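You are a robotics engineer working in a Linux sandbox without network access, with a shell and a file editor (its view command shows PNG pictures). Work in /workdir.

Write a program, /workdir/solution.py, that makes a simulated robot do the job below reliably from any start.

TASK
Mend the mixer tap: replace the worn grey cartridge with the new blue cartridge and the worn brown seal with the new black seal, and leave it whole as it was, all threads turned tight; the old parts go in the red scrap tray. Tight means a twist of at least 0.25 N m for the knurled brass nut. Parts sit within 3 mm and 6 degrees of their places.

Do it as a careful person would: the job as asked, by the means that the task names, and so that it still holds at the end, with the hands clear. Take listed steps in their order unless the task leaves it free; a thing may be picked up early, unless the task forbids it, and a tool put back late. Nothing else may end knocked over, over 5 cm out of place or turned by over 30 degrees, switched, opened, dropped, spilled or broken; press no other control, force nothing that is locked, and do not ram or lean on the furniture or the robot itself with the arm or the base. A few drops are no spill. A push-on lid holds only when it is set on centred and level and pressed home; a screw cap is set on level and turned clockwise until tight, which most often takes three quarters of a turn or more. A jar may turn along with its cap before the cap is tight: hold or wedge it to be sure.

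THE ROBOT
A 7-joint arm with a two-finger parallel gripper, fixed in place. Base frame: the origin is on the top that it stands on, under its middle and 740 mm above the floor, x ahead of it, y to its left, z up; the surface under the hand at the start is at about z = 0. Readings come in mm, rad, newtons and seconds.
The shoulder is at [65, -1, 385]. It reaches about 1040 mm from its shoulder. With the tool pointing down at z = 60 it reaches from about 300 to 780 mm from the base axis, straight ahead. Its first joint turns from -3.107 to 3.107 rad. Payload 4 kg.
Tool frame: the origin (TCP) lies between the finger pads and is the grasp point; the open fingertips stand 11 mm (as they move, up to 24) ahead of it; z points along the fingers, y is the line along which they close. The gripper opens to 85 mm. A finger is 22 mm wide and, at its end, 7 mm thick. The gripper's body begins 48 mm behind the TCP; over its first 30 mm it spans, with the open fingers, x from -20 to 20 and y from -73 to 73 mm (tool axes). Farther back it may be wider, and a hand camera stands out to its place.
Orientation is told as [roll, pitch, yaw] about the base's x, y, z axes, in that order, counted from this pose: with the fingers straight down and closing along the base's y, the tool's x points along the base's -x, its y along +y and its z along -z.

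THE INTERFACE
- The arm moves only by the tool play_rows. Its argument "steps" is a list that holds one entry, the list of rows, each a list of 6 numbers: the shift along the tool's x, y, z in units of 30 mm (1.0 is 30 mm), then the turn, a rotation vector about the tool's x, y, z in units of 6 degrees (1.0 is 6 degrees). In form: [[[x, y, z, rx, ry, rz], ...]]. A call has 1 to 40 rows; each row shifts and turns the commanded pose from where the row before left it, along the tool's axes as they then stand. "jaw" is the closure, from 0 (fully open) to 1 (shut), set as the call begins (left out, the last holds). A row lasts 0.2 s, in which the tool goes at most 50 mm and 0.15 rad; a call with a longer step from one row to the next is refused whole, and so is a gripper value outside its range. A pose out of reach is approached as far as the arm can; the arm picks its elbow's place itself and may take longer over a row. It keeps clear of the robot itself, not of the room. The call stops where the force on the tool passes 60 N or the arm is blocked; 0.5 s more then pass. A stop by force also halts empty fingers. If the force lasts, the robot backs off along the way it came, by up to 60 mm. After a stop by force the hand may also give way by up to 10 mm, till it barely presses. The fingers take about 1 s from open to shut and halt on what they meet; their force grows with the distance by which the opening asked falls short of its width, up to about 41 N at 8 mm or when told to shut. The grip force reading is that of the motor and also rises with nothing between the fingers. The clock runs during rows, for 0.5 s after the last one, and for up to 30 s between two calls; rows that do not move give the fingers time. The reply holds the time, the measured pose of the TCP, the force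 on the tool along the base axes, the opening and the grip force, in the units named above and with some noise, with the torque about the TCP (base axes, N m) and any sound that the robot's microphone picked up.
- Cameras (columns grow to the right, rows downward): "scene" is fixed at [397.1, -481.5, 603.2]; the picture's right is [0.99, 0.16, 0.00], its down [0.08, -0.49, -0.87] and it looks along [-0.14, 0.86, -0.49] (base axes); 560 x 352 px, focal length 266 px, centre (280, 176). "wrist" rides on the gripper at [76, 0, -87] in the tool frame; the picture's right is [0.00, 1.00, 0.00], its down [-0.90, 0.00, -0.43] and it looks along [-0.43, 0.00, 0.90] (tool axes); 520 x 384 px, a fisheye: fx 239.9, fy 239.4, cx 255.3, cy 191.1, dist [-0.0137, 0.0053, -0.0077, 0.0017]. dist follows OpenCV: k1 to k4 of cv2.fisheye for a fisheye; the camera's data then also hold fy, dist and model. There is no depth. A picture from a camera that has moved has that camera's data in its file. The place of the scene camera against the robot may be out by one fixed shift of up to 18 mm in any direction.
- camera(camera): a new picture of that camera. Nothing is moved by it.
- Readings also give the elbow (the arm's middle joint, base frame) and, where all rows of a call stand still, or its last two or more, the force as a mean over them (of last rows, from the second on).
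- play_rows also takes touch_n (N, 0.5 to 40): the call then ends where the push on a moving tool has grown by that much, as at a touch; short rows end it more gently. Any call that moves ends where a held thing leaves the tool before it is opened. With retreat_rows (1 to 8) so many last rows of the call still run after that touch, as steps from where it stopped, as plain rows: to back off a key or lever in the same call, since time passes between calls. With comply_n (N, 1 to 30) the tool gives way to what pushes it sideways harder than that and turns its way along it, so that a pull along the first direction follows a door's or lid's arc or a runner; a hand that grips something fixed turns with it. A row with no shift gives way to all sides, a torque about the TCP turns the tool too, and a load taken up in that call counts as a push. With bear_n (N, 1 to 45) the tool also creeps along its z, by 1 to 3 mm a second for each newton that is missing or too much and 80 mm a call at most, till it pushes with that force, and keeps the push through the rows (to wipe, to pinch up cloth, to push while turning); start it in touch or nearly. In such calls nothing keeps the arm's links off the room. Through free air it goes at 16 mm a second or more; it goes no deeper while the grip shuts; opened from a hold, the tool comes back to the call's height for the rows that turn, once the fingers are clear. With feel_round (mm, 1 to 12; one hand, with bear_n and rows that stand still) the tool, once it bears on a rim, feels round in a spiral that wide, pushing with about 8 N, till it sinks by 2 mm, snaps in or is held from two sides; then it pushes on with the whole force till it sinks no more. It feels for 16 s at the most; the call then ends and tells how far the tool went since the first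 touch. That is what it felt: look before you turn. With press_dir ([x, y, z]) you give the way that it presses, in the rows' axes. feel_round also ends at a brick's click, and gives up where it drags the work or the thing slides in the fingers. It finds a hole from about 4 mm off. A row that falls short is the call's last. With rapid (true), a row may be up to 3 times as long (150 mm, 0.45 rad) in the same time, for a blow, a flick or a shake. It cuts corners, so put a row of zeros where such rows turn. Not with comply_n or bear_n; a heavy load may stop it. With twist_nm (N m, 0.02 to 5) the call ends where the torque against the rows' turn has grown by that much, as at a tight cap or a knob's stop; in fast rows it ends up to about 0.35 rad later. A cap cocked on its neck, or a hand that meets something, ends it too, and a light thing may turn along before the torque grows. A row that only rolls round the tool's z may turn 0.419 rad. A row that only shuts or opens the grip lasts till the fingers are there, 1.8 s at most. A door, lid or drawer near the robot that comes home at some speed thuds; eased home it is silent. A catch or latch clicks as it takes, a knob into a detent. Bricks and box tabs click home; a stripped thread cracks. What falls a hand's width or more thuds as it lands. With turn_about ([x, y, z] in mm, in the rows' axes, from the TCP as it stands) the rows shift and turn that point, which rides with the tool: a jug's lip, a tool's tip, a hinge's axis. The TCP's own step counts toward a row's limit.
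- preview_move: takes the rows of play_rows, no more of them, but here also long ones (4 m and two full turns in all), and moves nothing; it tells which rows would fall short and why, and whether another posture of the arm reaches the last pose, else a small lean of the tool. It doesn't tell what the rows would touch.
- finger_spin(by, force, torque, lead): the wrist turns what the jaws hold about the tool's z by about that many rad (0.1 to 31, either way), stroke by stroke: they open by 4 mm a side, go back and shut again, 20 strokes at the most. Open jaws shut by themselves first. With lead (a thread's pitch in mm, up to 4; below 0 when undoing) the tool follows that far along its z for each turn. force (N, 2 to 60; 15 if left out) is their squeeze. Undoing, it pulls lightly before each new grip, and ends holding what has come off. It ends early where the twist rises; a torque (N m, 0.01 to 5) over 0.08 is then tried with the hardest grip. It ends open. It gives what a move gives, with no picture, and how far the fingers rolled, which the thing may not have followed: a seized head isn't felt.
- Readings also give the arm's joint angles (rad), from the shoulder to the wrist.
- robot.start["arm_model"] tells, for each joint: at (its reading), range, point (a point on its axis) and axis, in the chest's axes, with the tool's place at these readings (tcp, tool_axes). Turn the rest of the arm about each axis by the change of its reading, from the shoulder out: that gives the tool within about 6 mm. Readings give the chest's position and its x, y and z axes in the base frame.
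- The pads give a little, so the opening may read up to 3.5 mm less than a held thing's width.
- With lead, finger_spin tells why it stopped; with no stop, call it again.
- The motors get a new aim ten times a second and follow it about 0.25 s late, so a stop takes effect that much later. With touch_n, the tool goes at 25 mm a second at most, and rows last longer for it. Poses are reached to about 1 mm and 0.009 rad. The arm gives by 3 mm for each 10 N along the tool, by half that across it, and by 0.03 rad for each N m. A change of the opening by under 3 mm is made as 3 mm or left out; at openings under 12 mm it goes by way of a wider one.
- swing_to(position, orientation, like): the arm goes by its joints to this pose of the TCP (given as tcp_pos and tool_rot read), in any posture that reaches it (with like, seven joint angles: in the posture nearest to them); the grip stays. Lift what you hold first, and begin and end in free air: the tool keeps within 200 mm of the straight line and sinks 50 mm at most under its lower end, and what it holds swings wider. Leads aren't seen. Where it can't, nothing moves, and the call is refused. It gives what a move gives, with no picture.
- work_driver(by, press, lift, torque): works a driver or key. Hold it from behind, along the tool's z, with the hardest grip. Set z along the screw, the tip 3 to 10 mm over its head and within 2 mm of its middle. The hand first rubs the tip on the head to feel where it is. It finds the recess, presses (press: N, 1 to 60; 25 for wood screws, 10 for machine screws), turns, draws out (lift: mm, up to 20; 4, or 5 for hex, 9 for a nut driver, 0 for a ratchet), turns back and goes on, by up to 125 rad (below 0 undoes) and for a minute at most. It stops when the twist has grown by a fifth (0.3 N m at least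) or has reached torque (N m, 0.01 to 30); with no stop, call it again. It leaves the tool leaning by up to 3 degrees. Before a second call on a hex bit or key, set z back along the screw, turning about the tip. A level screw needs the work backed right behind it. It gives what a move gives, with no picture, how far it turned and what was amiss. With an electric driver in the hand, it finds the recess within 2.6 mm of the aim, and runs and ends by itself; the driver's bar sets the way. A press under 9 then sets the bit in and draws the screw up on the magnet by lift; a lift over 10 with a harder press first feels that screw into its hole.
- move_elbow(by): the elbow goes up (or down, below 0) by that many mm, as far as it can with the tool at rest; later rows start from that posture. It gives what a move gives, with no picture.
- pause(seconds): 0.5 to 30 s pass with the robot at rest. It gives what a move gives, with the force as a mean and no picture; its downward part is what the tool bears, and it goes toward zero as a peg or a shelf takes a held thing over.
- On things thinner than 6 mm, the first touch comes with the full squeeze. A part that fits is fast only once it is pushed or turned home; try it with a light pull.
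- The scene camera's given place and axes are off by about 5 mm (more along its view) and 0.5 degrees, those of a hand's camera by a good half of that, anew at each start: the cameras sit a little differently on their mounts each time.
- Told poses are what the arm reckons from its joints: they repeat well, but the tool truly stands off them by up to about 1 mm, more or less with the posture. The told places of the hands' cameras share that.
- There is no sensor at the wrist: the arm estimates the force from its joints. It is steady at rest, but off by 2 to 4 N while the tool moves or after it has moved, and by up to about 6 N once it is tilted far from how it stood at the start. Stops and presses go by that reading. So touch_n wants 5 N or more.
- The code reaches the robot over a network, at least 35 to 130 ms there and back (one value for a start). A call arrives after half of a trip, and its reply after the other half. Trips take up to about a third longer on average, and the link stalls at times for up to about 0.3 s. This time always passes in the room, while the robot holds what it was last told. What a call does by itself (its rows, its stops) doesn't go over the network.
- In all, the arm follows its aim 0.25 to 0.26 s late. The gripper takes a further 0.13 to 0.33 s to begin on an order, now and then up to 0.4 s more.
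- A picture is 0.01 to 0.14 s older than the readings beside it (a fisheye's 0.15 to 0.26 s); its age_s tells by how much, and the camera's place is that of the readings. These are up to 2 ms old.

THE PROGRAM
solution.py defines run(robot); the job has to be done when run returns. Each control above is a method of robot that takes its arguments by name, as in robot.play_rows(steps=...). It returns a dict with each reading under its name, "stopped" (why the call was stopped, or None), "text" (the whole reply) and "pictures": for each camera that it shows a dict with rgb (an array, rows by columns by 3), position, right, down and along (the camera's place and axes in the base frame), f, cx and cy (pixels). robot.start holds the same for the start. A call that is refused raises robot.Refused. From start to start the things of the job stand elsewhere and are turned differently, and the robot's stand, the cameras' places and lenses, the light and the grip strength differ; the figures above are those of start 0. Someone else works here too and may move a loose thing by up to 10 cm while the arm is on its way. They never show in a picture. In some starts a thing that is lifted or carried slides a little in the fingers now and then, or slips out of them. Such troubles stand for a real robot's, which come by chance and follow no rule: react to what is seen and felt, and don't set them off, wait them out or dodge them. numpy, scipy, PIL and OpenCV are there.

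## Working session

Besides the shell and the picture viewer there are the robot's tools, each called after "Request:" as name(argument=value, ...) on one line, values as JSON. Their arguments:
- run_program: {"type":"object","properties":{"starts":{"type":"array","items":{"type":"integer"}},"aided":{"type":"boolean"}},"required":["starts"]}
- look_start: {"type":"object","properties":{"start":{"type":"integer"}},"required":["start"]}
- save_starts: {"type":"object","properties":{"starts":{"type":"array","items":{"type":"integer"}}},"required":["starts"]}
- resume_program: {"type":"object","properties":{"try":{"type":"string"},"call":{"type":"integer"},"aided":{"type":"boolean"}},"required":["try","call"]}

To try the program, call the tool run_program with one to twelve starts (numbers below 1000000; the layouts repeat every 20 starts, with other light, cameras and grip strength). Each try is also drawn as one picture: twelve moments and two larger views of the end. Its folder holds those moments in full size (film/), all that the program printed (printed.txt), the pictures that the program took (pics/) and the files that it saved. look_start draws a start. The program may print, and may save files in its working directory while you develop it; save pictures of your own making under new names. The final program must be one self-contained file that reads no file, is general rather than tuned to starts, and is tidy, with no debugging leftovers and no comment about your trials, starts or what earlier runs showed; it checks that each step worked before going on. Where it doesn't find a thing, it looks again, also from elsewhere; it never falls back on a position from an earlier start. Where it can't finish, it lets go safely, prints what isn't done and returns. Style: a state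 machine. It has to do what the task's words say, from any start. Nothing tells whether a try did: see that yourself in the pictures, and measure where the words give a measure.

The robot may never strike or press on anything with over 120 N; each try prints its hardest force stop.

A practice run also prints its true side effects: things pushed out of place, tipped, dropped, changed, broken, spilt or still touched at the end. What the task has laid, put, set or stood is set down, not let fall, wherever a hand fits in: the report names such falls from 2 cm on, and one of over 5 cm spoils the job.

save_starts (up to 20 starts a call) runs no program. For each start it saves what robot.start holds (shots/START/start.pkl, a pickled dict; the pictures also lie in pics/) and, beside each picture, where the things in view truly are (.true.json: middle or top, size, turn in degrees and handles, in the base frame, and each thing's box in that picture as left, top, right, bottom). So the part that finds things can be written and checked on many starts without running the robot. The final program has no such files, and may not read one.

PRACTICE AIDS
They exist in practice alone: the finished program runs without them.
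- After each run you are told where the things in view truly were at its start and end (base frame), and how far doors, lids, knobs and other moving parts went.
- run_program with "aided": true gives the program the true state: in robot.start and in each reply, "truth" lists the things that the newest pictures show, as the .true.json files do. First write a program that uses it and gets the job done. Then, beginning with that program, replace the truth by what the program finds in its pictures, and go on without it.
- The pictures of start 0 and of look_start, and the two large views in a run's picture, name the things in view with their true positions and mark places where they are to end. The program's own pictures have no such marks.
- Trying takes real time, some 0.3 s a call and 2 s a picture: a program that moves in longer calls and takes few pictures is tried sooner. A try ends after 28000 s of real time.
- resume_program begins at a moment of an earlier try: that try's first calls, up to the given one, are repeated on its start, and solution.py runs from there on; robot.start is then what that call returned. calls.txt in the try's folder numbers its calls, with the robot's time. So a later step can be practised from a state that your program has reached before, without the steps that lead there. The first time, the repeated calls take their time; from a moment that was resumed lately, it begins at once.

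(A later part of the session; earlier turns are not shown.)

```bash
cd /workdir/dev; cat build.sh; wc -l p_*.py wrap.py final.py; cat p_head.py p_shape.py p_things.py p_hand.py
```

```text
#!/bin/bash
cd /workdir/dev
cat p_head.py p_shape.py p_things.py p_hand.py p_view.py p_calib.py p_find.py p_arm.py p_chart.py p_repair.py > final.py
if [ "$1" = final ]; then cp final.py ../solution.py; else
{ cat final.py; echo "STATES = 'find_tap measure_tap survey begin_step locate take unscrew lift set_down release recover fit press tighten let_go withdraw report'.split()"; cat wrap.py "$@"; } > ../solution.py; fi
python -m py_compile ../solution.py && wc -l ../solution.py
   170 p_arm.py
    60 p_calib.py
   132 p_chart.py
   119 p_find.py
    30 p_hand.py
    93 p_head.py
   632 p_repair.py
    87 p_shape.py
    93 p_things.py
   170 p_view.py
    72 wrap.py
  1586 final.py
  3244 total
"""Mend the mixer tap: change its cartridge and seal and put it together again.

The program is a state machine (class Repair). All lengths are in mm and all angles in rad. A pose
is a 4 x 4 matrix in the base frame. A part's own frame has its origin in the middle of its foot
and z along its axis; the tap's frame lies on the table, with the spout towards -y.
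"""
import copy
import math
from dataclasses import dataclass, replace
from functools import cache, cached_property
from itertools import islice, product

import cv2
import numpy as np
from scipy.ndimage import maximum_filter1d
from scipy.optimize import least_squares
from scipy.spatial.transform import Rotation

X, Y, Z = np.eye(3)


# ---------------------------------------------------------------- geometry

def wrap(angle):
    return (angle + math.pi) % math.tau - math.pi


def unit(vectors):
    return vectors / np.maximum(np.linalg.norm(vectors, axis=-1, keepdims=True), 1e-9)


def heading(vector):
    return math.atan2(vector[1], vector[0])


def level(angle):
    """The level unit vector with that heading."""
    return np.array([math.cos(angle), math.sin(angle), 0.0])


def turn(vector):
    return Rotation.from_rotvec(vector).as_matrix()


def angle_between(a, b):
    return math.atan2(np.linalg.norm(np.cross(a, b)), a @ b)


def turn_onto(a, b):
    """The rotation vector of the shortest turn from direction a to direction b."""
    return unit(np.cross(a, b)) * angle_between(a, b)


def apart(a, b):
    """The level distance between two points."""
    return math.hypot(a[0] - b[0], a[1] - b[1])


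def frame(position=(0, 0, 0), rotation=np.eye(3)):
    pose = np.eye(4)
    pose[:3, :3], pose[:3, 3] = rotation, position
    return pose


def shifted(pose, shift):
    return frame(pose[:3, 3] + shift, pose[:3, :3])


def apply(pose, points):
    return np.asarray(points, float) @ pose[:3, :3].T + pose[:3, 3]


def relative(base, pose):
    """The pose in the frame of base."""
    return np.linalg.solve(base, pose)


def turned(pose, rotation, pivot):
    return frame(pivot + rotation @ (pose[:3, 3] - pivot), rotation @ pose[:3, :3])


def tilt_of(pose):
    return angle_between(pose[:3, 2], Z)


def grid(*axes):
    return np.stack(np.meshgrid(*axes, indexing="ij"), -1).reshape(-1, len(axes)).astype(float)


def spread(low, high, step):
    """Evenly spaced values from low to high, both included."""
    return np.linspace(low, high, max(1, math.ceil((high - low) / step)) + 1)


# ---------------------------------------------------------------- shapes

class Shape:
    """A solid made of tubes about z (bore radius, radius, bottom, top) and of boxes (two corners).

    rims lists the circles (radius, height) that show as edges, where the tubes' own do not fit.
    The sides of a shiny shape mirror the table and so do not show its colour.
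    """

    def __init__(self, tubes=(), boxes=(), rims=None, shiny=False, step=2.5):
        self.tubes, self.shiny, self.step, self.screens = tubes, shiny, step, ()
        self.boxes = [np.array(box, float) for box in boxes]
        if rims is None:
            rims = sorted({(r, z) for tube in tubes for r in tube[:2] if r for z in tube[2:]})
        edges, faces = [], []
        for radius, z in rims:
            out = self._round(radius, step)
            edges.append(np.hstack([radius * out + z * Z, np.cross(Z, out)]))
        for bore, radius, bottom, top in tubes:
            for r in spread(bore + 1.2, radius - 1.2, 2 * step):
                out = self._round(r, 2 * step)
                faces += [np.hstack([r * out + z * Z, 0 * out + side * Z])
                          for z, side in ((bottom, -1), (top, 1))]
            out = self._round(radius, 2 * step)
            faces += [np.hstack([radius * out + z * Z, out])
                      for z in spread(bottom + 1.5, top - 1.5, 2 * step)]
        for low, high in self.boxes:
            for k, way in enumerate(np.eye(3)):
                inner = [spread(a + 1, b - 1, step * 2) for a, b in zip(low, high)]
                for end, side in ((low[k], -1), (high[k], 1)):
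                    points = grid(*inner[:k], [end], *inner[k + 1:])
                    faces.append(np.hstack([points, 0 * points + side * way]))
                ends = list(zip(low, high))
                points = grid(*ends[:k], spread(low[k] + 1, high[k] - 1, step), *ends[k + 1:])
                edges.append(np.hstack([points, 0 * points + way]))
        self.edges, self.faces = np.vstack(edges), np.vstack(faces)
        self.hull = np.vstack([self.edges[:, :3], self.faces[:, :3]])
        self.height = self.hull[:, 2].max()

    @staticmethod
    def _round(radius, step):
        angles = spread(0, math.tau, step / radius)[:-1]
        return np.stack([np.cos(angles), np.sin(angles), 0 * angles], 1)

    def contains(self, points, skin=0.25):
        r, z = np.hypot(points[..., 0], points[..., 1]), points[..., 2]
        inside = np.zeros(r.shape, bool)
        for bore, radius, bottom, top in self.tubes:
            inside |= (r >= bore + skin * (bore > 0)) & (r < radius - skin) & (z > bottom) & (z < top)
        for low, high in self.boxes:
            inside |= ((points > low + skin) & (points < high - skin)).all(-1)
        return inside

    def screened(self, other, height):
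        """The same shape, partly hidden by another one whose foot is at that height."""
        twin = copy.copy(self)
        twin.screens += ((other, height * Z),)
        return twin

    def in_sight(self, points, eye):
        rays = points + np.geomspace(0.8, 70, 22)[:, None, None] * unit(eye - points)
        hidden = self.contains(rays)
        for screen, foot in self.screens:
            hidden |= screen.contains(rays - foot)
        return ~hidden.any(0)

    def outline(self, eye):
        """The edge points, with their tangents, that are seen from eye (in the shape's frame)."""
        edges, distance = [self.edges], math.hypot(eye[0], eye[1])
        for _, radius, bottom, top in self.tubes:
            if distance > 2 * radius and top - bottom > 5:
                for side in (-1, 1):
                    foot = radius * level(heading(eye) + side * math.acos(radius / distance))
                    edges.append([[*foot[:2], z, *Z] for z in spread(bottom + 1, top - 1, self.step)])
        edges = np.vstack(edges)
        sight = unit(eye - edges[:, :3])
        across = np.abs((sight * edges[:, 3:]).sum(1)) < 0.85
        return edges[across & self.in_sight(edges[:, :3], eye)]

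    def surface(self, eye, up):
        """The points of the faces that show the shape's colour to the eye."""
        points, normals = self.faces[:, :3], self.faces[:, 3:]
        facing = (unit(eye - points) * normals).sum(1) > 0.3
        points = points[facing & ((normals @ up > 0.6) | (not self.shiny))]
        return points[self.in_sight(points, eye)]



# ---------------------------------------------------------------- the things of the job

@dataclass(eq=False)
class Thing:
    name: str
    shape: Shape
    colours: tuple
    symmetry: float = 0.0     # the least turn about its axis after which it is the same; 0 if round
    seat: float = 0.0         # the height of its foot in the tap
    waist: float = 0.0        # the height over its foot at which it is gripped
    width: float = 0.0        # its diameter there
    pose: np.ndarray = None

    @cached_property
    def middle(self):
        return (self.shape.hull.min(0) + self.shape.hull.max(0)) / 2

    @cached_property
    def radius(self):
        return np.abs(self.shape.hull - self.middle).max()

    @property
    def flat(self):
        """It is a ring, the same either way up."""
        return self.shape.height < 10

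    @property
    def levered(self):
        return self.symmetry > math.pi

    @property
    def place(self):
        return apply(self.pose, self.middle)

    def ups(self):
        """The directions in its frame that can point up when it rests: upright, on its side, over."""
        if self.levered:
            return [Z, unit(X + 0.14 * Y), unit(0.14 * Y - X), -Z]
        return [Z, Y] if self.flat else [Z, Y, -Z]

    def rests(self, upright_only):
        """The poses in which it can lie on a level top, with its middle over the origin."""
        step = 8 / self.radius
        for up in self.ups()[:1 if upright_only else None]:
            rotation = turn(math.pi * Y if up[2] < 0 else turn_onto(up, Z))
            span = self.symmetry if up[2] else math.pi if self.flat else math.tau
            for angle in np.arange(0, span or step, step):
                pose = turn(angle * Z) @ rotation
                yield frame([*-(pose @ self.middle)[:2], -(self.shape.hull @ up).min()], pose)


PLATE = np.array([69.55, 59.68, 6.0])                            # the corner of the tap's plate
DOTS = np.array([[-3.45, -8.64, 25.8], [3.45, -8.64, 25.8]])     # red and blue, on the handle
STEM_TOP = 125.0
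TRAY = np.array([75.0, 55.0, 16.0])
TRAY_FLOOR = 4.0


def make_tap():
    boxes = [(PLATE * [-1, -1, 0], PLATE), ((-12, -102, 40), (12, -24, 56))]
    body = Shape([(15.3, 25, 6, 68), (15.3, 19, 68, 83)], boxes, shiny=True, step=4)
    return Thing("tap", body, ("grey",), math.tau)


def make_tray(name, colour):
    x, y, z = TRAY
    boxes = [((-x, -y, 0), (x, y, TRAY_FLOOR)), ((-x, -y, 0), (x, 4 - y, z)), ((-x, y - 4, 0), (x, y, z)),
             ((-x, -y, 0), (4 - x, y, z)), ((x - 4, -y, 0), (x, y, z))]
    return Thing(name, Shape(boxes=boxes, step=5), (colour,), math.pi)


def make_parts():
    """The parts in the order in which they come off, then the two new ones."""
    handle = Shape([(0, 20.8, 0, 21), (0, 19, 21, 25)], [((-9.65, -81.3, 19.5), (9.65, -19, 25))],
                   rims=[(20.8, 0), (20, 23.35)], shiny=True)
    shroud = Shape([(23.5, 25.55, 0, 32), (12.1, 23.3, 32, 36), (12.1, 20, 36, 38)],
                   rims=[(25.55, 0), (23.5, 0), (24.3, 33), (12.1, 38), (12.1, 35.5)], shiny=True)
    nut = Shape([(19.15, 22.5, 0, 32), (11.65, 22, 29, 32)],
                rims=[(22.5, 0), (19.15, 0), (22, 32), (11.65, 32), (11.65, 29)], shiny=True)
    ring = Shape([(11.45, 17.4, 0, 7)], shiny=True)
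    seal = Shape([(11.35, 16.4, 1.8, 7)])
    cartridge = Shape([(0, 15, 0, 30), (0, 10.8, 30, 54)],
                      [((-4.5, -4.5, 54), (4.5, 4.5, 72)), ((-18, -3, 21), (18, 3, 30))])
    return [Thing("handle", handle, ("grey", "black"), math.tau, 106.5, 11.5, 42),
            Thing("shroud", shroud, ("grey", "black"), 0, 68, 16, 51),
            Thing("nut", nut, ("brass",), 0, 69, 16, 45),
            Thing("pressure ring", ring, ("grey",), 0, 91, 3.5, 35),
            Thing("worn seal", seal, ("brown",), 0, 83, 4, 33),
            Thing("worn cartridge", cartridge, ("grey", "brown"), math.pi, 53, 43, 22),
            Thing("new cartridge", cartridge, ("blue",), math.pi, 53, 43, 22),
            Thing("new seal", seal, ("black",), 0, 83, 4, 33)]


# ---------------------------------------------------------------- the hand

DOWN = np.diag([-1.0, 1.0, -1.0])      # the tool's axes with the fingers straight down, at yaw 0
WIDE_OPEN = 85.0


def fingertips(opening):
    """How far the fingertips stand ahead of the TCP; they swing on an arc as they close."""
    return 11.8 + 0.922 * (math.sqrt(57.1 ** 2 - (opening / 2 - 4.9) ** 2) - 43)


def finger_boxes(opening):
    """Pads, fingers, links and palm as boxes (two corners) in the tool's frame."""
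    pad, tip = opening / 2, fingertips(opening)
    half = [((-11, pad, tip - 18), (11, pad + 8, tip)),
            ((-12, pad, tip - 42), (12, pad + 15, tip - 18)),
            ((-19, pad + 2, tip - 62), (19, pad + 31, tip - 42)),
            ((-20, 0, -80), (20, max(pad + 31, 60), -48))]
    return half + [((low[0], -high[1], low[2]), (high[0], -low[1], high[2])) for low, high in half]


@cache
def hand_points(opening):
    """Points all over the hand, its camera and the wrist, in the tool's frame."""
    fingers = Shape(boxes=finger_boxes(opening), step=4)
    body = Shape([(0, 52, -350, -150)], [((-38, -62, -150), (38, 62, -80)),
                                         ((38, -24, -130), (100, 24, -72))], step=10)
    return np.vstack([fingers.hull, body.hull])
```

```bash
cd /workdir/dev; cat p_view.py p_calib.py p_find.py
```

```text
# ---------------------------------------------------------------- pictures

# log(red / green) and log(blue / green) under a light that makes the tap's plate white
HUES = {"green": (-0.26, -0.14), "grey": (0.0, -0.03), "red": (0.72, -0.07), "brown": (0.33, -0.2),
        "brass": (0.15, -0.9), "blue": (-0.3, 0.4)}


def sample(image, pixels):
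    """The image's values at the given places (column, row); zero outside it."""
    shape, count = pixels.shape[:-1], pixels[..., 0].size
    places = np.zeros((-(-count // 1024) * 1024, 2), np.float32)
    places[:count] = pixels.reshape(-1, 2)
    values = cv2.remap(image, places.reshape(-1, 1024, 2), None, cv2.INTER_LINEAR)
    return values.reshape(len(places), *image.shape[2:])[:count].reshape(shape + image.shape[2:])


def blur(image, sigma):
    return cv2.GaussianBlur(image, (0, 0), sigma)


def white_of(picture):
    """The colour that white has in this camera's pictures, judged by the green table."""
    rgb = picture["rgb"].reshape(-1, 3) + 1.0
    green = (rgb[:, 1] > 1.12 * rgb[:, 0]) & (rgb[:, 1] > rgb[:, 2]) & (rgb[:, 1] > 50)
    if green.mean() < 0.02:
        return np.percentile(rgb, 90, axis=0)
    return np.median(rgb[green], 0) / np.exp(np.insert(HUES["green"], 1, 0) - 0.3)


class View:
    """A picture and the place of its camera, corrected by the error of the camera's mount."""

    def __init__(self, picture, mount=np.zeros(6), white=np.ones(3)):
        self.rgb = (picture["rgb"] / white).astype(np.float32)
        self.told_eye = np.array(picture["position"], float)
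        self.told_axes = np.array([picture["right"], picture["down"], picture["along"]], float)
        self.focus = np.array([picture["f"], picture.get("fy") or picture["f"]])
        self.centre = np.array([picture["cx"], picture["cy"]]) - 0.5
        self.fisheye = picture["dist"] if picture.get("model") == "fisheye" else None
        self.open = np.ones(self.rgb.shape[:2], np.float32)
        if self.fisheye is not None:
            lens = np.zeros(self.open.shape, np.uint8)
            lit = cv2.findNonZero((blur(picture["rgb"].max(2), 2) > 20).astype(np.uint8))
            cv2.fillConvexPoly(lens, cv2.convexHull(lit), 1)
            self.open *= cv2.erode(lens, np.ones((11, 11)))
        self.remount(mount)

    def remount(self, mount):
        self.eye = self.told_eye + mount[:3] @ self.told_axes
        self.axes = turn(mount[3:]) @ self.told_axes

    def _stretch(self, angle):
        return 1 + sum(k * angle ** (2 * n + 2) for n, k in enumerate(self.fisheye))

    def project(self, points):
        d = (points - self.eye) @ self.axes.T
        if self.fisheye is None:
            return d[..., :2] / np.maximum(d[..., 2:], 1.0) * self.focus + self.centre
        r = np.maximum(np.hypot(d[..., 0], d[..., 1]), 1e-9)
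        angle = np.minimum(np.arctan2(r, d[..., 2]), 1.5)
        return d[..., :2] * (angle * self._stretch(angle) / r)[..., None] * self.focus + self.centre

    def on_level(self, pixels, z):
        """Where the rays of these pixels meet the level z."""
        flat = (np.asarray(pixels, float) - self.centre) / self.focus
        r = angle = np.linalg.norm(flat, axis=-1, keepdims=True)
        if self.fisheye is None:
            angle = np.arctan(r)
        else:
            for _ in range(5):
                angle = r / self._stretch(angle)
        rays = np.concatenate([unit(flat) * np.sin(angle), np.cos(angle)], -1) @ self.axes
        return self.eye + rays * (z - self.eye[2]) / np.minimum(rays[..., 2:], -1e-3)

    def cover(self, points, margin=2):
        """Leave out the part of the picture that the hull of these points takes up."""
        hull = cv2.convexHull(np.round(self.project(points)).astype(np.int32))
        cv2.fillConvexPoly(self.open, hull, 0)
        cv2.polylines(self.open, [hull], True, 0, 2 * margin + 1)

    @cached_property
    def edges(self):
        """Per pixel (cos 2a, sin 2a) of the edge's normal, about 1 long on any clear edge."""
        smooth = blur(np.sqrt(self.rgb + 0.02), 0.8)
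        dx, dy = (cv2.Scharr(smooth, -1, k, 1 - k, scale=1 / 32) for k in (1, 0))
        xx, yy, xy = (dx * dx).mean(2), (dy * dy).mean(2), (dx * dy).mean(2)
        grain = np.median((xx + yy)[self.open > 0])
        scale = self.open / (cv2.dilate(xx + yy, np.ones((3, 3))) + 8 * grain + 4e-5)
        return np.dstack([(xx - yy) * scale, 2 * xy * scale])

    @cached_property
    def soft_edges(self):
        return blur(self.edges, 1.3)

    @cached_property
    def colours(self):
        """Per pixel, the index of the nearest colour in HUES; -1 where nothing is seen."""
        light = np.log(blur(self.rgb, 0.7) + 0.02)
        hue = light[..., None, ::2] - light[..., None, 1:2]
        index = ((hue - list(HUES.values())) ** 2).sum(-1).argmin(-1)
        value = light.max(-1)
        dark = (value < -1.2) | (value < cv2.morphologyEx(value, cv2.MORPH_CLOSE, np.ones((9, 9))) - 0.55)
        index[dark & (index <= list(HUES).index("grey"))] = len(HUES)
        return np.where(self.open > 0, index, -1)

    def mask(self, *names):
        return np.isin(self.colours, [[*HUES, "black"].index(name) for name in names]).astype(np.float32)

    def trace(self, pose, outline):
        """The pixels of an outline and its normals in the picture."""
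        points = apply(pose, outline[:, :3])
        pixels = self.project(points)
        along = unit(self.project(points + outline[:, 3:] @ pose[:3, :3].T * 0.3) - pixels)
        return pixels, along[:, ::-1] * [1, -1]

    @staticmethod
    def agreement(edges, pixels, normals):
        """How well the picture's edges at these pixels agree with the normals."""
        nx, ny = normals[..., 0], normals[..., 1]
        values = sample(edges, pixels)
        return values[..., 0] * (nx * nx - ny * ny) + values[..., 1] * 2 * nx * ny

    def nearest_edges(self, pixels, normals, reach):
        """For each pixel the best edge along its normal, and the weight that it deserves."""
        steps = np.arange(-reach - 0.75, reach + 0.76, 0.25)
        profile = self.agreement(self.edges, pixels[:, None] + steps[:, None] * normals[:, None],
                                 normals[:, None])
        best = 3 + (profile * np.exp(-0.5 * (steps / reach) ** 2))[:, 3:-3].argmax(1)
        around = np.take_along_axis(profile, best[:, None] + np.arange(-3, 4), 1)
        weights = np.maximum(around - 0.5 * around[:, 3:4], 1e-6)
        offsets = steps[best] + weights @ np.arange(-3, 4) * 0.25 / weights.sum(1)
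        return pixels + offsets[:, None] * normals, np.clip(around[:, 3] - 0.2, 0, 1)


def eye_in(pose, view):
    return pose[:3, :3].T @ (view.eye - pose[:3, 3])


def fit_outline(shape, views, pose_of, leeway, reaches=(3, 1.5, 1)):
    """The parameters for which the shape at pose_of(parameters) lies on the pictures' edges.

    They start at zero; leeway tells how far each of them may be expected to be off.
    """
    values = np.zeros(len(leeway))
    for reach in reaches:
        pose, found = pose_of(values * leeway), []
        for view in views:
            outline = shape.outline(eye_in(pose, view))
            pixels, normals = view.trace(pose, outline)
            found.append((view, outline[:, :3], normals, *view.nearest_edges(pixels, normals, reach)))

        def misses(values):
            pose = pose_of(values * leeway)
            return np.concatenate([((view.project(apply(pose, points)) - edges) * normals).sum(1)
                                   * weights * 2 / reach
                                   for view, points, normals, edges, weights in found] + [values])

        values = least_squares(misses, values, loss="soft_l1", f_scale=0.7, max_nfev=8).x
    return values * leeway


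def edge_scores(shape, views, pose):
    """The agreement of all the seen edge points of the shape with the pictures."""
    scores = []
    for view in views:
        pixels, normals = view.trace(pose, shape.outline(eye_in(pose, view)))
        scores.append(view.agreement(view.edges, pixels, normals)[sample(view.open, pixels) > 0.5])
    return np.concatenate(scores)



def find_dots(view, points, reach):
    """The pixels of the handle's red and blue dots near the given points, and how clear they are."""
    pixels, strengths = [], []
    window = grid(*[np.arange(-reach, reach + 1)] * 2)
    for point, channel in zip(points, (0, 2)):
        places = np.round(view.project(point)) + window
        rgb = sample(view.rgb, places).reshape(2 * reach + 1, -1, 3)
        excess = blur(rgb[..., channel] - np.delete(rgb, channel, -1).mean(-1), 0.7)
        peak = np.unravel_index(blur(excess, 1.5).argmax(), excess.shape)
        top = max(excess[peak], 1e-3)
        labels = cv2.connectedComponents((excess > 0.4 * top).astype(np.uint8))[1]
        weights = ((labels == labels[peak]) * np.clip(excess / top - 0.4, 1e-6, 0.4)).ravel()
        pixels.append(weights @ places / weights.sum())
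        strengths.append(top)
    return np.array(pixels), min(strengths)


def calibrate(views, tap, dots):
    """The error of the camera's mount and the tap's pose, from views of it from several sides.

    The plate's upper edges and the dots (in the tap's frame) serve as the target. The third result is
    the median miss of the dots in pixels.
    """
    rim = tap.shape.edges[np.abs(tap.shape.edges[:, 2] - PLATE[2]) < 0.1]
    rim = rim[(np.abs(rim[:, :2]) > PLATE[:2] - 0.1).any(1) & (np.abs(rim[:, :2]) < PLATE[:2] - 8).any(1)]
    leeway = np.array([3, 3, 6, 0.006, 0.006, 0.006, 10, 10, 0.1] + [2] * 6)

    def unpack(values):
        values = values * leeway
        for view in views:
            view.remount(values[:6])
        pose = frame(tap.pose[:3, 3] + [*values[6:8], 0], turn(values[8] * Z) @ tap.pose[:3, :3])
        return pose, apply(pose, dots + values[9:].reshape(2, 3))

    values = np.zeros(len(leeway))
    for reach, loss in ((7, "soft_l1"), (4, "soft_l1"), (2, "cauchy"), (1.5, "cauchy")):
        (pose, points), found = unpack(values), []
        seen_dots = [find_dots(view, points, round(3 * reach) + 4)[0] for view in views]
        for view in views:
            pixels, normals = view.trace(pose, rim)
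            edges, weights = view.nearest_edges(pixels, normals, reach)
            outwards = normals * np.sign(((pixels - view.project(pose[:3, 3])) * normals).sum(1))[:, None]
            weights *= sample(view.mask("green"), edges + 4 * outwards)
            weights *= sample(view.mask("grey"), edges - 3 * outwards)
            found.append((edges, normals, weights))

        def misses(values):
            pose, points = unpack(values)
            parts = [values]
            for view, seen, (edges, normals, weights) in zip(views, seen_dots, found):
                parts.append(((view.project(apply(pose, rim[:, :3])) - edges) * normals).sum(1) * weights / 0.2)
                parts.append((view.project(points) - seen).ravel() / 0.12)
            return np.concatenate(parts)

        values = least_squares(misses, values, loss=loss, max_nfev=25).x
    pose, points = unpack(values)
    miss = np.median([np.abs(view.project(points) - seen) for view, seen in zip(views, seen_dots)])
    return values[:6] * leeway[:6], pose, miss

# ---------------------------------------------------------------- finding things

SLIDING = (2, 2, 0, 0, 0, 0.1)      # the leeway of a thing that lies on a known top


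def correlate(image, pixels, weights, reach):
    """The weighted mean of the image at the pixels, for all their shifts of up to reach."""
    pixels = np.round(pixels).astype(int)
    low, size = pixels.min(0), np.ptp(pixels, axis=0) + 1
    template = np.zeros((size[1], size[0], weights.shape[1]), np.float32)
    np.add.at(template, tuple((pixels - low).T[::-1]), weights / len(pixels))
    window = cv2.warpAffine(image, np.float32([[1, 0, reach - low[0]], [0, 1, reach - low[1]]]),
                            tuple(map(int, size + 2 * reach)), flags=cv2.INTER_NEAREST)
    return cv2.matchTemplate(window, template, cv2.TM_CCORR)


def slide_to_match(thing, view, colour, pose, reach):
    """The best score of the thing within reach of the pose, in a level shift, and that pose."""
    eye, middle = eye_in(pose, view), apply(pose, thing.middle)
    pixels, normals = view.trace(pose, thing.shape.outline(eye))
    faces = view.project(apply(pose, thing.shape.surface(eye, pose[2, :3])))
    if not len(faces):
        return 0.0, pose
    reach = math.ceil(reach * view.focus[0] / np.linalg.norm(eye))
    nx, ny = normals.T
    score = correlate(view.soft_edges, pixels, np.stack([nx * nx - ny * ny, 2 * nx * ny], 1), reach)
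    score *= correlate(colour, faces, np.ones((len(faces), 1)), reach)
    shift = np.array(np.unravel_index(score.argmax(), score.shape)[::-1]) - reach
    return score.max(), shifted(pose, view.on_level(view.project(middle) + shift, middle[2]) - middle)


def refine(thing, views, pose, leeway, reaches=(3, 1.5, 1)):
    """Fit the pose to the edges; leeway is that of its shifts and turns along the base's axes."""
    middle = apply(pose, thing.middle)

    def pose_of(values):
        return shifted(turned(pose, turn(values[3:]), middle), values[:3])

    return pose_of(fit_outline(thing.shape, views, pose_of, np.array(leeway, float), reaches))


def likeness(thing, views, pose):
    """How well the thing at that pose explains the pictures, by its edges and its colour."""
    edges = edge_scores(thing.shape, views, pose)
    coloured, seen = 0.0, 3.0
    for view in views:
        pixels = view.project(apply(pose, thing.shape.surface(eye_in(pose, view), pose[2, :3])))
        coloured += sample(view.mask(*thing.colours), pixels).sum()
        seen += sample(view.open, pixels).sum()
    score = edges.sum() / (len(edges) + 20) * coloured / seen
    if thing.name == "handle" and pose[2, 2] > 0.7:
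        clearest = max(find_dots(view, apply(pose, DOTS), 4)[1] for view in views)
        score *= 1.3 if clearest > 0.1 else 0.5
    return score


def candidates(thing, view, spots, reach, upright_only=False):
    """The poses that match best near the spots, as (score, pose), the best first."""
    colour, rests = view.mask(*thing.colours), list(thing.rests(upright_only))
    found = [slide_to_match(thing, view, colour, shifted(rest, spot), reach)
             for spot in spots for rest in rests]
    return sorted(found, key=lambda item: -item[0])


def distinct(thing, found, count, distance, angle=math.pi):
    """The first so many of the candidates that differ from all before them in place or tilt."""
    kept = []
    for score, pose in found:
        if len(kept) < count and all(
                apart(apply(pose, thing.middle), apply(other, thing.middle)) > distance
                or angle_between(pose[:3, 2], other[:3, 2]) > angle for _, other in kept):
            kept.append((score, pose))
    return kept


def likely_spots(thing, view):
    """The places on the table where the picture has a patch of the thing's size and colour."""
    cell, steps = 5, np.arange(-140, 141)
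    points = view.eye * [1, 1, 0] + grid(steps * cell, steps * cell, [thing.middle[2] / 2])
    colour = sample(view.mask(*thing.colours), view.project(points)).reshape(len(steps), -1)
    patch = blur(colour, 0.6 * thing.radius / cell) - blur(colour, 1.2 * thing.radius / cell)
    peaks = (patch == cv2.dilate(patch, np.ones((7, 7)))) & (patch > 0.02)
    return points[peaks.ravel()][np.argsort(-patch[peaks])] * [1, 1, 0]


def identify(part, views, spots, reach, upright_only=False):
    """The likeness and pose of the part near the spots, from two or more views."""
    best = (0.0, None)
    for view in views:
        for _, pose in distinct(part, candidates(part, view, spots, reach, upright_only), 5, 6, 0.5):
            pose = refine(part, views, pose, [4, 4, 4, 0.15, 0.15, 0.15], (6, 3, 2, 1))
            best = max(best, (likeness(part, views, pose), pose), key=lambda item: item[0])
    return best


def at_rest(part, views, pose, floor):
    """The pose made exact, if the part lies squarely on a top of that height; else as it is."""
    up = pose[2, :3]
    rests = part.ups() if part.levered else [Z, -Z, unit(up * [1, 1, 0])]
    rest = min(rests, key=lambda way: angle_between(way, up))
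    square = turned(pose, turn(turn_onto(pose[:3, :3] @ rest, Z)), apply(pose, part.middle))
    gap = apply(square, part.shape.hull)[:, 2].min() - floor
    if angle_between(rest, up) > 0.25 or abs(gap) > 4:
        return pose
    square = refine(part, views, shifted(square, -gap * Z), SLIDING)
    return square if likeness(part, views, square) > 0.85 * likeness(part, views, pose) else pose


def fit_in_hand(part, view, tool, held, opening):
    """The part's shift along the tool's x and y and its turn about its axis, against held."""
    waist = apply(held, part.waist * Z)
    squashed = np.diag([1, min(1, (opening + 1) / part.width), 1])

    def pose_of(values):
        return tool @ shifted(turned(held, squashed @ turn(values[2] * held[:3, 2]), waist), [*values[:2], 0])

    values = fit_outline(part.shape, [view], pose_of, np.array([3, 1, 0.1 * (part.symmetry > 0)]), (7, 4, 2, 1.2))
    return values, likeness(part, [view], pose_of(values))
```

```bash
cd /workdir/dev; cat p_arm.py p_chart.py wrap.py
```

```text
# ---------------------------------------------------------------- the arm

SHOULDER = np.array([60.0, 0.0, 385.0])
WRIST = 309.5               # how far the wrist lies behind the TCP
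REACH = (252.0, 722.0)      # the wrist's least and greatest distance from the shoulder


class Slipped(Exception):
    """The part has left the fingers."""


class Failed(Exception):
    """The job cannot go on."""


def attitude(yaw, lean=np.zeros(3)):
    """The tool's axes: fingers down at that yaw, then leaned by a level rotation vector."""
    return turn(lean) @ turn(yaw * Z) @ DOWN


def yaw_and_lean(tool):
    lean = turn_onto(-Z, tool[:3, 2])
    return heading(turn(-lean) @ -tool[:3, 0]), lean


def wrist_of(tool):
    return tool[:3, 3] - WRIST * tool[:3, 2] - SHOULDER


def twist_of(tool):
    """About the angle of the arm's last joint at that pose."""
    return wrap(yaw_and_lean(tool)[0] + math.pi - heading(wrist_of(tool)))


def in_reach(tool):
    return REACH[0] <= np.linalg.norm(wrist_of(tool)) <= REACH[1] and abs(twist_of(tool)) < 2.7


def leaned_into_reach(tool):
    """The pose, leaned about its TCP as little as the arm needs to get there."""
    for _ in range(60):
        wrist = wrist_of(tool)
        length = np.linalg.norm(wrist)
        if REACH[0] <= length <= REACH[1]:
            break
        way = unit(np.cross(Z, wrist)) * (1 if length < REACH[0] else -1)
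        tool = turned(tool, turn(0.01 * way), tool[:3, 3])
    return tool


class Arm:
    """Moves the tool. It keeps the last reply and the pose that the tool was last told (aim)."""

    def __init__(self, robot):
        self.robot, self.reply = robot, robot.start
        self.aim = self.tool
        self.holding = False

    @property
    def tool(self):
        rotation = Rotation.from_euler("xyz", self.reply["tool_rot"]).as_matrix() @ DOWN
        return frame(self.reply["tcp_pos"], rotation)

    @property
    def opening(self):
        return self.reply["width"]

    @property
    def stopped(self):
        return self.reply["stopped"] or ""

    def play(self, rows, **options):
        self.reply = self.robot.play_rows(steps=[np.asarray(rows, float).tolist()], **options)
        if self.holding and ("left the tool" in self.stopped or self.opening < 5):
            self.holding, self.aim = False, self.tool
            raise Slipped

    def line(self, start, goal, step, turn_step=0.14):
        """The poses on the straight way to the goal, turning the way that the last joint can."""
        (yaw, lean), (_, last_lean) = yaw_and_lean(start), yaw_and_lean(goal)
        joint = self.reply["joint angles"][6] if start is self.aim else 0.0
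        swing = twist_of(goal) - joint - wrap(twist_of(start) - joint)
        swing += wrap(heading(wrist_of(goal)) - heading(wrist_of(start)))
        shift, leaning = (goal - start)[:3, 3], last_lean - lean
        count = max(np.linalg.norm(shift) / step, math.hypot(swing, np.linalg.norm(leaning)) / turn_step)
        return [frame(start[:3, 3] + share * shift, attitude(yaw + share * swing, lean + share * leaning))
                for share in spread(0, 1, 1 / max(count, 1))[1:]]

    def rows_through(self, poses):
        steps = [relative(a, b) for a, b in zip([self.aim, *poses], poses)]
        return [[*step[:3, 3] / 30, *Rotation.from_matrix(step[:3, :3]).as_rotvec() / math.radians(6)]
                for step in steps]

    def follow(self, poses, **options):
        """Go through the poses; the result tells whether the tool got to the last one."""
        for first in range(0, len(poses), 40):
            some = poses[first:first + 40]
            self.play(self.rows_through(some), **options)
            if self.stopped or "out of reach" in self.reply["text"]:
                way = unit((some[-1] - self.aim)[:3, 3])
                on_line = shifted(self.aim, way * (way @ (self.tool - self.aim)[:3, 3]))
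                self.aim = on_line if "row's line" in self.stopped else self.tool
                return False
            self.aim = some[-1]
        return True

    def move(self, goal, step=30.0, **options):
        return self.follow(self.line(self.aim, goal, step), **options)

    def shift(self, shift, step=30.0, **options):
        return self.move(shifted(self.aim, shift), step, **options)

    def settle(self, goal, tolerance=0.4):
        """Go to the goal and take out what friction in the joints leaves over."""
        self.move(goal)
        for _ in range(4):
            miss = relative(goal, self.tool)
            angles = Rotation.from_matrix(miss[:3, :3]).as_rotvec()
            if np.abs(miss[:3, 3]).max() < tolerance and np.abs(angles).max() < 0.01:
                break
            self.aim = goal @ frame(0.8 * miss[:3, 3], turn(0.8 * angles))
            self.move(goal)

    def roll(self, angle, rise=0.0, step=0.3, **options):
        """Turn the downward tool anticlockwise, as seen from above, and lift it meanwhile."""
        count = math.ceil(abs(angle) / step)
        self.play([[0, 0, -rise / 30 / count, 0, 0, -angle / math.radians(6) / count]] * count, **options)
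        self.aim = self.tool if self.stopped else self.aim @ frame(-rise * Z, turn(-angle * Z))

    def bear(self, force, twists=(0, 0, 0), **options):
        """Push along the tool with that force, while it turns about its axis by these angles."""
        before = self.tool
        self.play([[0, 0, 0, 0, 0, twist / math.radians(6)] for twist in twists], bear_n=force, **options)
        self.aim = shifted(self.aim, (self.tool - before)[:3, 3])

    def ease_off(self):
        """Draw back till the tool barely presses."""
        for _ in range(3):
            push = -self.tool[:3, 2] @ self.reply["ft_force"]
            if push > 3:
                self.shift(-0.27 * (push - 1) * self.aim[:3, 2], 3)

    def open(self, opening):
        self.holding = False
        self.play([[0] * 6], jaw=float(np.clip(1 - opening / WIDE_OPEN, 0, 1)))

    def shut(self):
        self.play([[0] * 6], jaw=1.0)

    def can_follow(self, poses):
        steps = [np.asarray(self.rows_through(poses)).tolist()]
        return not self.robot.preview_move(steps=steps)["would fall short"]

    def raise_elbow(self):
        """Bring the elbow back up after rolls have swung it aside, so that poses repeat well."""
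        if abs(self.reply["joint angles"][2]) > 0.12:
            like = [heading(wrist_of(self.aim)), 0.7, 0.0, 1.6, 0.0, 0.85, twist_of(self.aim)]
            orientation = Rotation.from_matrix(self.aim[:3, :3] @ DOWN).as_euler("xyz")
            try:
                self.reply = self.robot.swing_to(position=self.aim[:3, 3].tolist(),
                                                 orientation=orientation.tolist(), like=like)
            except self.robot.Refused:
                self.reply = self.robot.move_elbow(by=300)

    def picture(self):
        """A picture from the hand's camera, once the arm has come to rest."""
        self.play([[0] * 6])
        return self.robot.camera(camera="wrist")["pictures"]["wrist"]


# ---------------------------------------------------------------- room to move

class Chart:
    """The heights of what stands on the table round the tap, as seen from above."""

    CELL, HALF = 2.0, 400

    def __init__(self, centre):
        self.corner = centre[:2] - self.CELL * self.HALF
        self.heights = np.zeros((2 * self.HALF, 2 * self.HALF), np.float32)

    def _cells(self, points):
        cells = np.clip(np.round((points[..., :2] - self.corner) / self.CELL), 0, 2 * self.HALF - 1)
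        return cells[..., 0].astype(int), cells[..., 1].astype(int)

    def _disc(self, radius):
        return cv2.getStructuringElement(cv2.MORPH_ELLIPSE, (2 * round(radius / self.CELL) + 1,) * 2)

    def at(self, points):
        return self.heights[self._cells(points)]

    def clearance(self, points):
        return (points[:, 2] - self.at(points)).min()

    def including(self, things, margin=0.0):
        """A chart with these things on it too, and with all on it grown sideways by margin."""
        heights = np.zeros_like(self.heights)
        for thing in things:
            points = apply(thing.pose, thing.shape.hull)
            np.maximum.at(heights, self._cells(points), points[:, 2])
        chart = copy.copy(self)
        heights = np.maximum(self.heights, cv2.morphologyEx(heights, cv2.MORPH_CLOSE, np.ones((6, 6))))
        chart.heights = cv2.dilate(heights, self._disc(margin))
        return chart

    def mark_clutter(self, views, known):
        """Mark where no view shows the bare table or a known thing; the wider a patch, the higher."""
        steps = np.arange(2 * self.HALF) * self.CELL
        points = grid(steps, steps, [0]) + [*self.corner, 0]
        free = self.including(known, 8).heights > 0
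        for view in views:
            free |= sample(view.mask("green"), view.project(points)).reshape(free.shape) > 0.5
        clutter = cv2.morphologyEx((~free).astype(np.uint8), cv2.MORPH_OPEN, self._disc(10))
        depth = cv2.distanceTransform(clutter, cv2.DIST_L2, 5) * self.CELL
        self.heights = np.minimum(15 * clutter + 2 * depth, 260).astype(np.float32)


BITE = 9.0              # how far the fingertips reach past the middle of a grip
PLAY = 14.0             # by how much the fingers open beyond a part's width
SQUARE = 0.06           # the greatest slant of a part in the fingers at which it is fitted


@dataclass
class Grip:
    tool: np.ndarray
    width: float
    up: np.ndarray      # the direction in the part's frame that is to point up when it is set down


def next_up(part, tool):
    """The part's direction that is to point up next, on the way to standing upright."""
    rotation = part.pose[:3, :3]
    if part.flat:
        return Z if rotation[:, 2] @ (tool[:3, 0] * 0.2 - tool[:3, 2]) > 0 else -Z
    if tilt_of(part.pose) < 2.2:
        return Z
    return part.ups()[1] if part.levered else unit(rotation.T @ tool[:3, 0] * [1, 1, 0])


def grips(part, yaw, to_stand, chart):
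    """The grips for which the hand has room, the most convenient first.

    yaw is the one preferred. If the part is to stand upright afterwards, the hand leans so that as
    much as possible of the turn is already made.
    """
    axis, options = part.pose[:3, 2], []
    for swing in np.arange(-12, 12) * math.pi / 12:
        across = attitude(yaw + swing)[:, 1]
        ways = [(unit(across - (across @ axis) * axis), part.width, part.waist + rise, 0.1 * rise)
                for rise in (0, 4)[:2 - part.flat]]
        if part.levered:
            ways.append((axis * np.sign(across @ axis), part.shape.height, part.middle[2], 0))
        for (closing, width, waist, cost), pitch in product(ways, (0, .05, .11, .18, .3, .45)):
            for side in (1, -1)[:1 + (pitch > 0)]:
                if angle_between(closing, across) > 0.2:
                    continue
                ahead = turn(side * pitch * closing) @ unit(closing[2] * closing - Z)
                tool = frame(apply(part.pose, waist * Z) + (BITE - fingertips(width)) * ahead,
                             np.column_stack([np.cross(closing, ahead), closing, ahead]))
                up = next_up(part, tool) if to_stand else part.pose[2, :3]
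                slant = angle_between(-ahead, part.pose[:3, :3] @ up)
                camera_under = slant > 0.5 and tool[:3, 0] @ part.pose[:3, :3] @ up < -0.3
                if not camera_under:
                    options.append((cost + 8 * slant + 0.5 * abs(swing), Grip(tool, width, up)))
    for least_bite in (7, 2):
        for _, grip in sorted(options, key=lambda option: option[0]):
            hand = np.vstack([hand_points(grip.width + 3), hand_points(grip.width + PLAY + 3)])
            lift = max(0.0, 0.7 - chart.clearance(apply(grip.tool, hand)))
            tool = shifted(grip.tool, lift * grip.tool[:3, 2] / grip.tool[2, 2])
            bite = BITE - lift
            if (bite >= (least_bite if not part.flat else least_bite / 2.5) and in_reach(tool)
                    and chart.clearance(apply(tool, hand)) > 0
                    and not part.shape.contains(apply(relative(part.pose, tool), hand), 0).any()):
                yield replace(grip, tool=tool)


def set_downs(part, held, grip, spots, floor, yaw, chart):
    """The tool's poses that put the held part down on one of the spots, the most convenient first.

    Where grip.up cannot be brought quite upright, the part tips the rest of the way by itself.
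    """
    body = apply(held, part.shape.hull)
    hand = np.vstack([hand_points(grip.width), hand_points(grip.width + PLAY + 6)])
    options = []
    for swing in np.arange(-6, 6) * math.pi / 6:
        upright = attitude(yaw + swing)
        lean = turn_onto(upright @ held[:3, :3] @ grip.up, Z)
        needed = np.linalg.norm(lean)
        for angle in {min(needed, most) for most in (1.2, 1.05, 0.9)}:
            rotation = attitude(yaw + swing, unit(lean) * angle)
            lowest = (body @ rotation[2]).min()
            gap = max(0.0, lowest + 0.7 - (hand @ rotation[2]).min())
            if needed - angle < (0.75 if part.radius < 30 or part.levered else 0.4) and gap < 14:
                offset = [*-(rotation @ apply(held, part.middle))[:2], floor + gap - lowest]
                options += [(cost + 20 * abs(swing) + 400 * (needed - angle) + 10 * gap, rotation, spot + offset)
                            for cost, spot in spots]
    for _, rotation, position in sorted(options, key=lambda option: option[0]):
        tool = frame(position, rotation)
        if chart.clearance(apply(tool, np.vstack([body, hand]))) > -0.5 and in_reach(tool):
            yield tool


# ======== development wrapper
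import builtins, traceback, pickle, time, sys
_log = open('log.txt', 'w')
def print(*a): builtins.print(*a, file=_log, flush=True)
np.set_printoptions(precision=1, suppress=True, linewidth=200)
G = dict(n=0, pic=0, truth={})
class Proxy:
    def __init__(s, r): s.r = r; s.start = r.start; s.Refused = r.Refused
    def __getattr__(s, name):
        def call(**kw):
            G['n'] += 1
            rep = getattr(s.r, name)(**kw)
            for t in rep.get('truth') or []: G['truth'][t['name']] = t
            if name == 'camera':
                R = G['job']; a = R.arm; d = dict(rep['pictures']['wrist']); d.update(tcp=a.reply['tcp_pos'], rot=a.reply['tool_rot'], width=a.opening, truth=rep.get('truth'), mount=R.bench.mount, white=R.bench.white, tap=R.bench.tap.pose)
                pickle.dump(d, open(f'p{G["n"]}.pkl', 'wb')); G['pic'] = G['n']
            elif name == 'preview_move': print('      preview', repr(rep.get('would fall short'))[:150])
            else:
                extra = [l for l in rep['text'].split('\n') if not l.startswith(('clock', 'tcp_pos', 'tool_rot', 'ft_', 'width', 'finger_force', 'elbow', 'chest', 'mean force', 'joint'))]
                opts = {k: (round(v, 2) if isinstance(v, float) else v) for k, v in kw.items() if k not in ('steps', 'like', 'position', 'orientation')}
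                T = G['job'].bench.tap.pose; p = np.array(rep['tcp_pos']); p = p if T is None else apply(np.linalg.inv(T), p)
                print(f'    .{G["n"]} {name[:5]}', len(kw['steps'][0]) if 'steps' in kw else '', opts or '', 't', rep['clock'], p, 'F', rep['ft_force'], 'Tz', rep['ft_torque'][2], 'w', rep['width'], 'q', np.array(rep['joint angles'])[[2, 5, 6]], ' | '.join(x[:130] for x in extra))
            return rep
        return call
def short(x):
    T = G['job'].bench.tap.pose
    if isinstance(x, np.ndarray) and x.shape == (4, 4):
        y = x if T is None else relative(T, x)
        return f'<{y[:3, 3]} tilt {math.degrees(tilt_of(y)):.0f} yaw {math.degrees(heading(y[:3, 0])):.0f}>'
    if isinstance(x, (tuple, list)): return '(' + ' '.join(short(y) for y in x if not isinstance(y, (View, list))) + ')'
    if isinstance(x, (float, np.floating)): return f'{x:.2f}'
    if isinstance(x, Thing): return x.name
    if isinstance(x, Grip): return f'Grip{short(x.tool)} w{x.width} up{x.up}'
    if isinstance(x, np.ndarray): return str(x.round(2).tolist())
    return '' if isinstance(x, (View, Bench, Repair)) else str(x)
def spy(owner, name, args=slice(0, 0)):
    f = owner[name] if isinstance(owner, dict) else getattr(owner, name)
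    def g(*a, **k):
        t0 = time.process_time(); r = f(*a, **k); print(f'  {name}{short(a[args])} -> {short(r)} p{G["pic"]} {time.process_time() - t0:.1f}s'); return r
    owner.__setitem__(name, g) if isinstance(owner, dict) else setattr(owner, name, g)
for n in ('examine', 'examine_tap', 'follow_tray'): spy(Bench, n, slice(1, 2))
for n in ('is_seated', 'choose_grip'): spy(Repair, n)
for n in ('fit_in_hand', 'calibrate'): spy(globals(), n)
_lk = likeness
def likeness(thing, views, pose):
    r = _lk(thing, views, pose); who = sys._getframe(1).f_code.co_name
    if who in ('is_seated', 'take', 'follow_tray'): print(f'   L[{who}] {thing.name} {r:.2f} {short(pose)}')
    return r
TN = {'handle': 'mixer handle', 'shroud': 'chrome shroud', 'nut': 'knurled brass nut', 'worn seal': 'worn brown seal', 'worn cartridge': 'worn grey cartridge', 'new cartridge': 'new blue cartridge', 'new seal': 'new black seal'}
def state_spy(name):
    f = getattr(Repair, name)
    def g(s):
        print(f'{name.upper()} [{s.part.name if s.steps else ""}] call {G["n"]} t {s.arm.reply["clock"]}')
        if name == 'begin_step': pickle.dump({k: v for k, v in dict(mount=s.bench.mount, white=s.bench.white, yaw=s.bench.yaw, poses=[t.pose for t in (s.bench.tap, s.bench.scrap_tray, s.bench.spares_tray, *s.bench.parts)], left=len(s.steps), seats=s.seen_seats, call=G['n'], placed=[p.name for p in s.placed]).items()}, open(f'state{len(s.steps)}.pkl', 'wb'))
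        if 'HOOK' in globals():
            r = HOOK(s, name)
            if r: return r
        r = f(s)
        if name == 'survey':
            print('  survey', *[f'{t.name} {short(t.pose)}' for t in (s.bench.scrap_tray, s.bench.spares_tray, *s.bench.parts[-2:])]); np.save('clutter.npy', s.bench.clutter.heights.astype(np.uint16))
        if name == 'locate' and s.steps and s.part.pose is not None and r == s.take and (t := G['truth'].get(TN.get(s.part.name, s.part.name))):
            print('  truth - mine', np.array(t['centre']) - s.part.place, 'tilt', t['tilt'], 'yaw', t['yaw'], round(math.degrees(heading(s.part.pose[:3, 0]))))
        return r
    setattr(Repair, name, g)
for n in STATES: state_spy(n)
def run(robot):
    G['job'] = Repair(Proxy(robot))
    try: G['job'].run()
    except Exception: print(traceback.format_exc()); builtins.print('crash')
    builtins.print('left', len(G['job'].steps))
```

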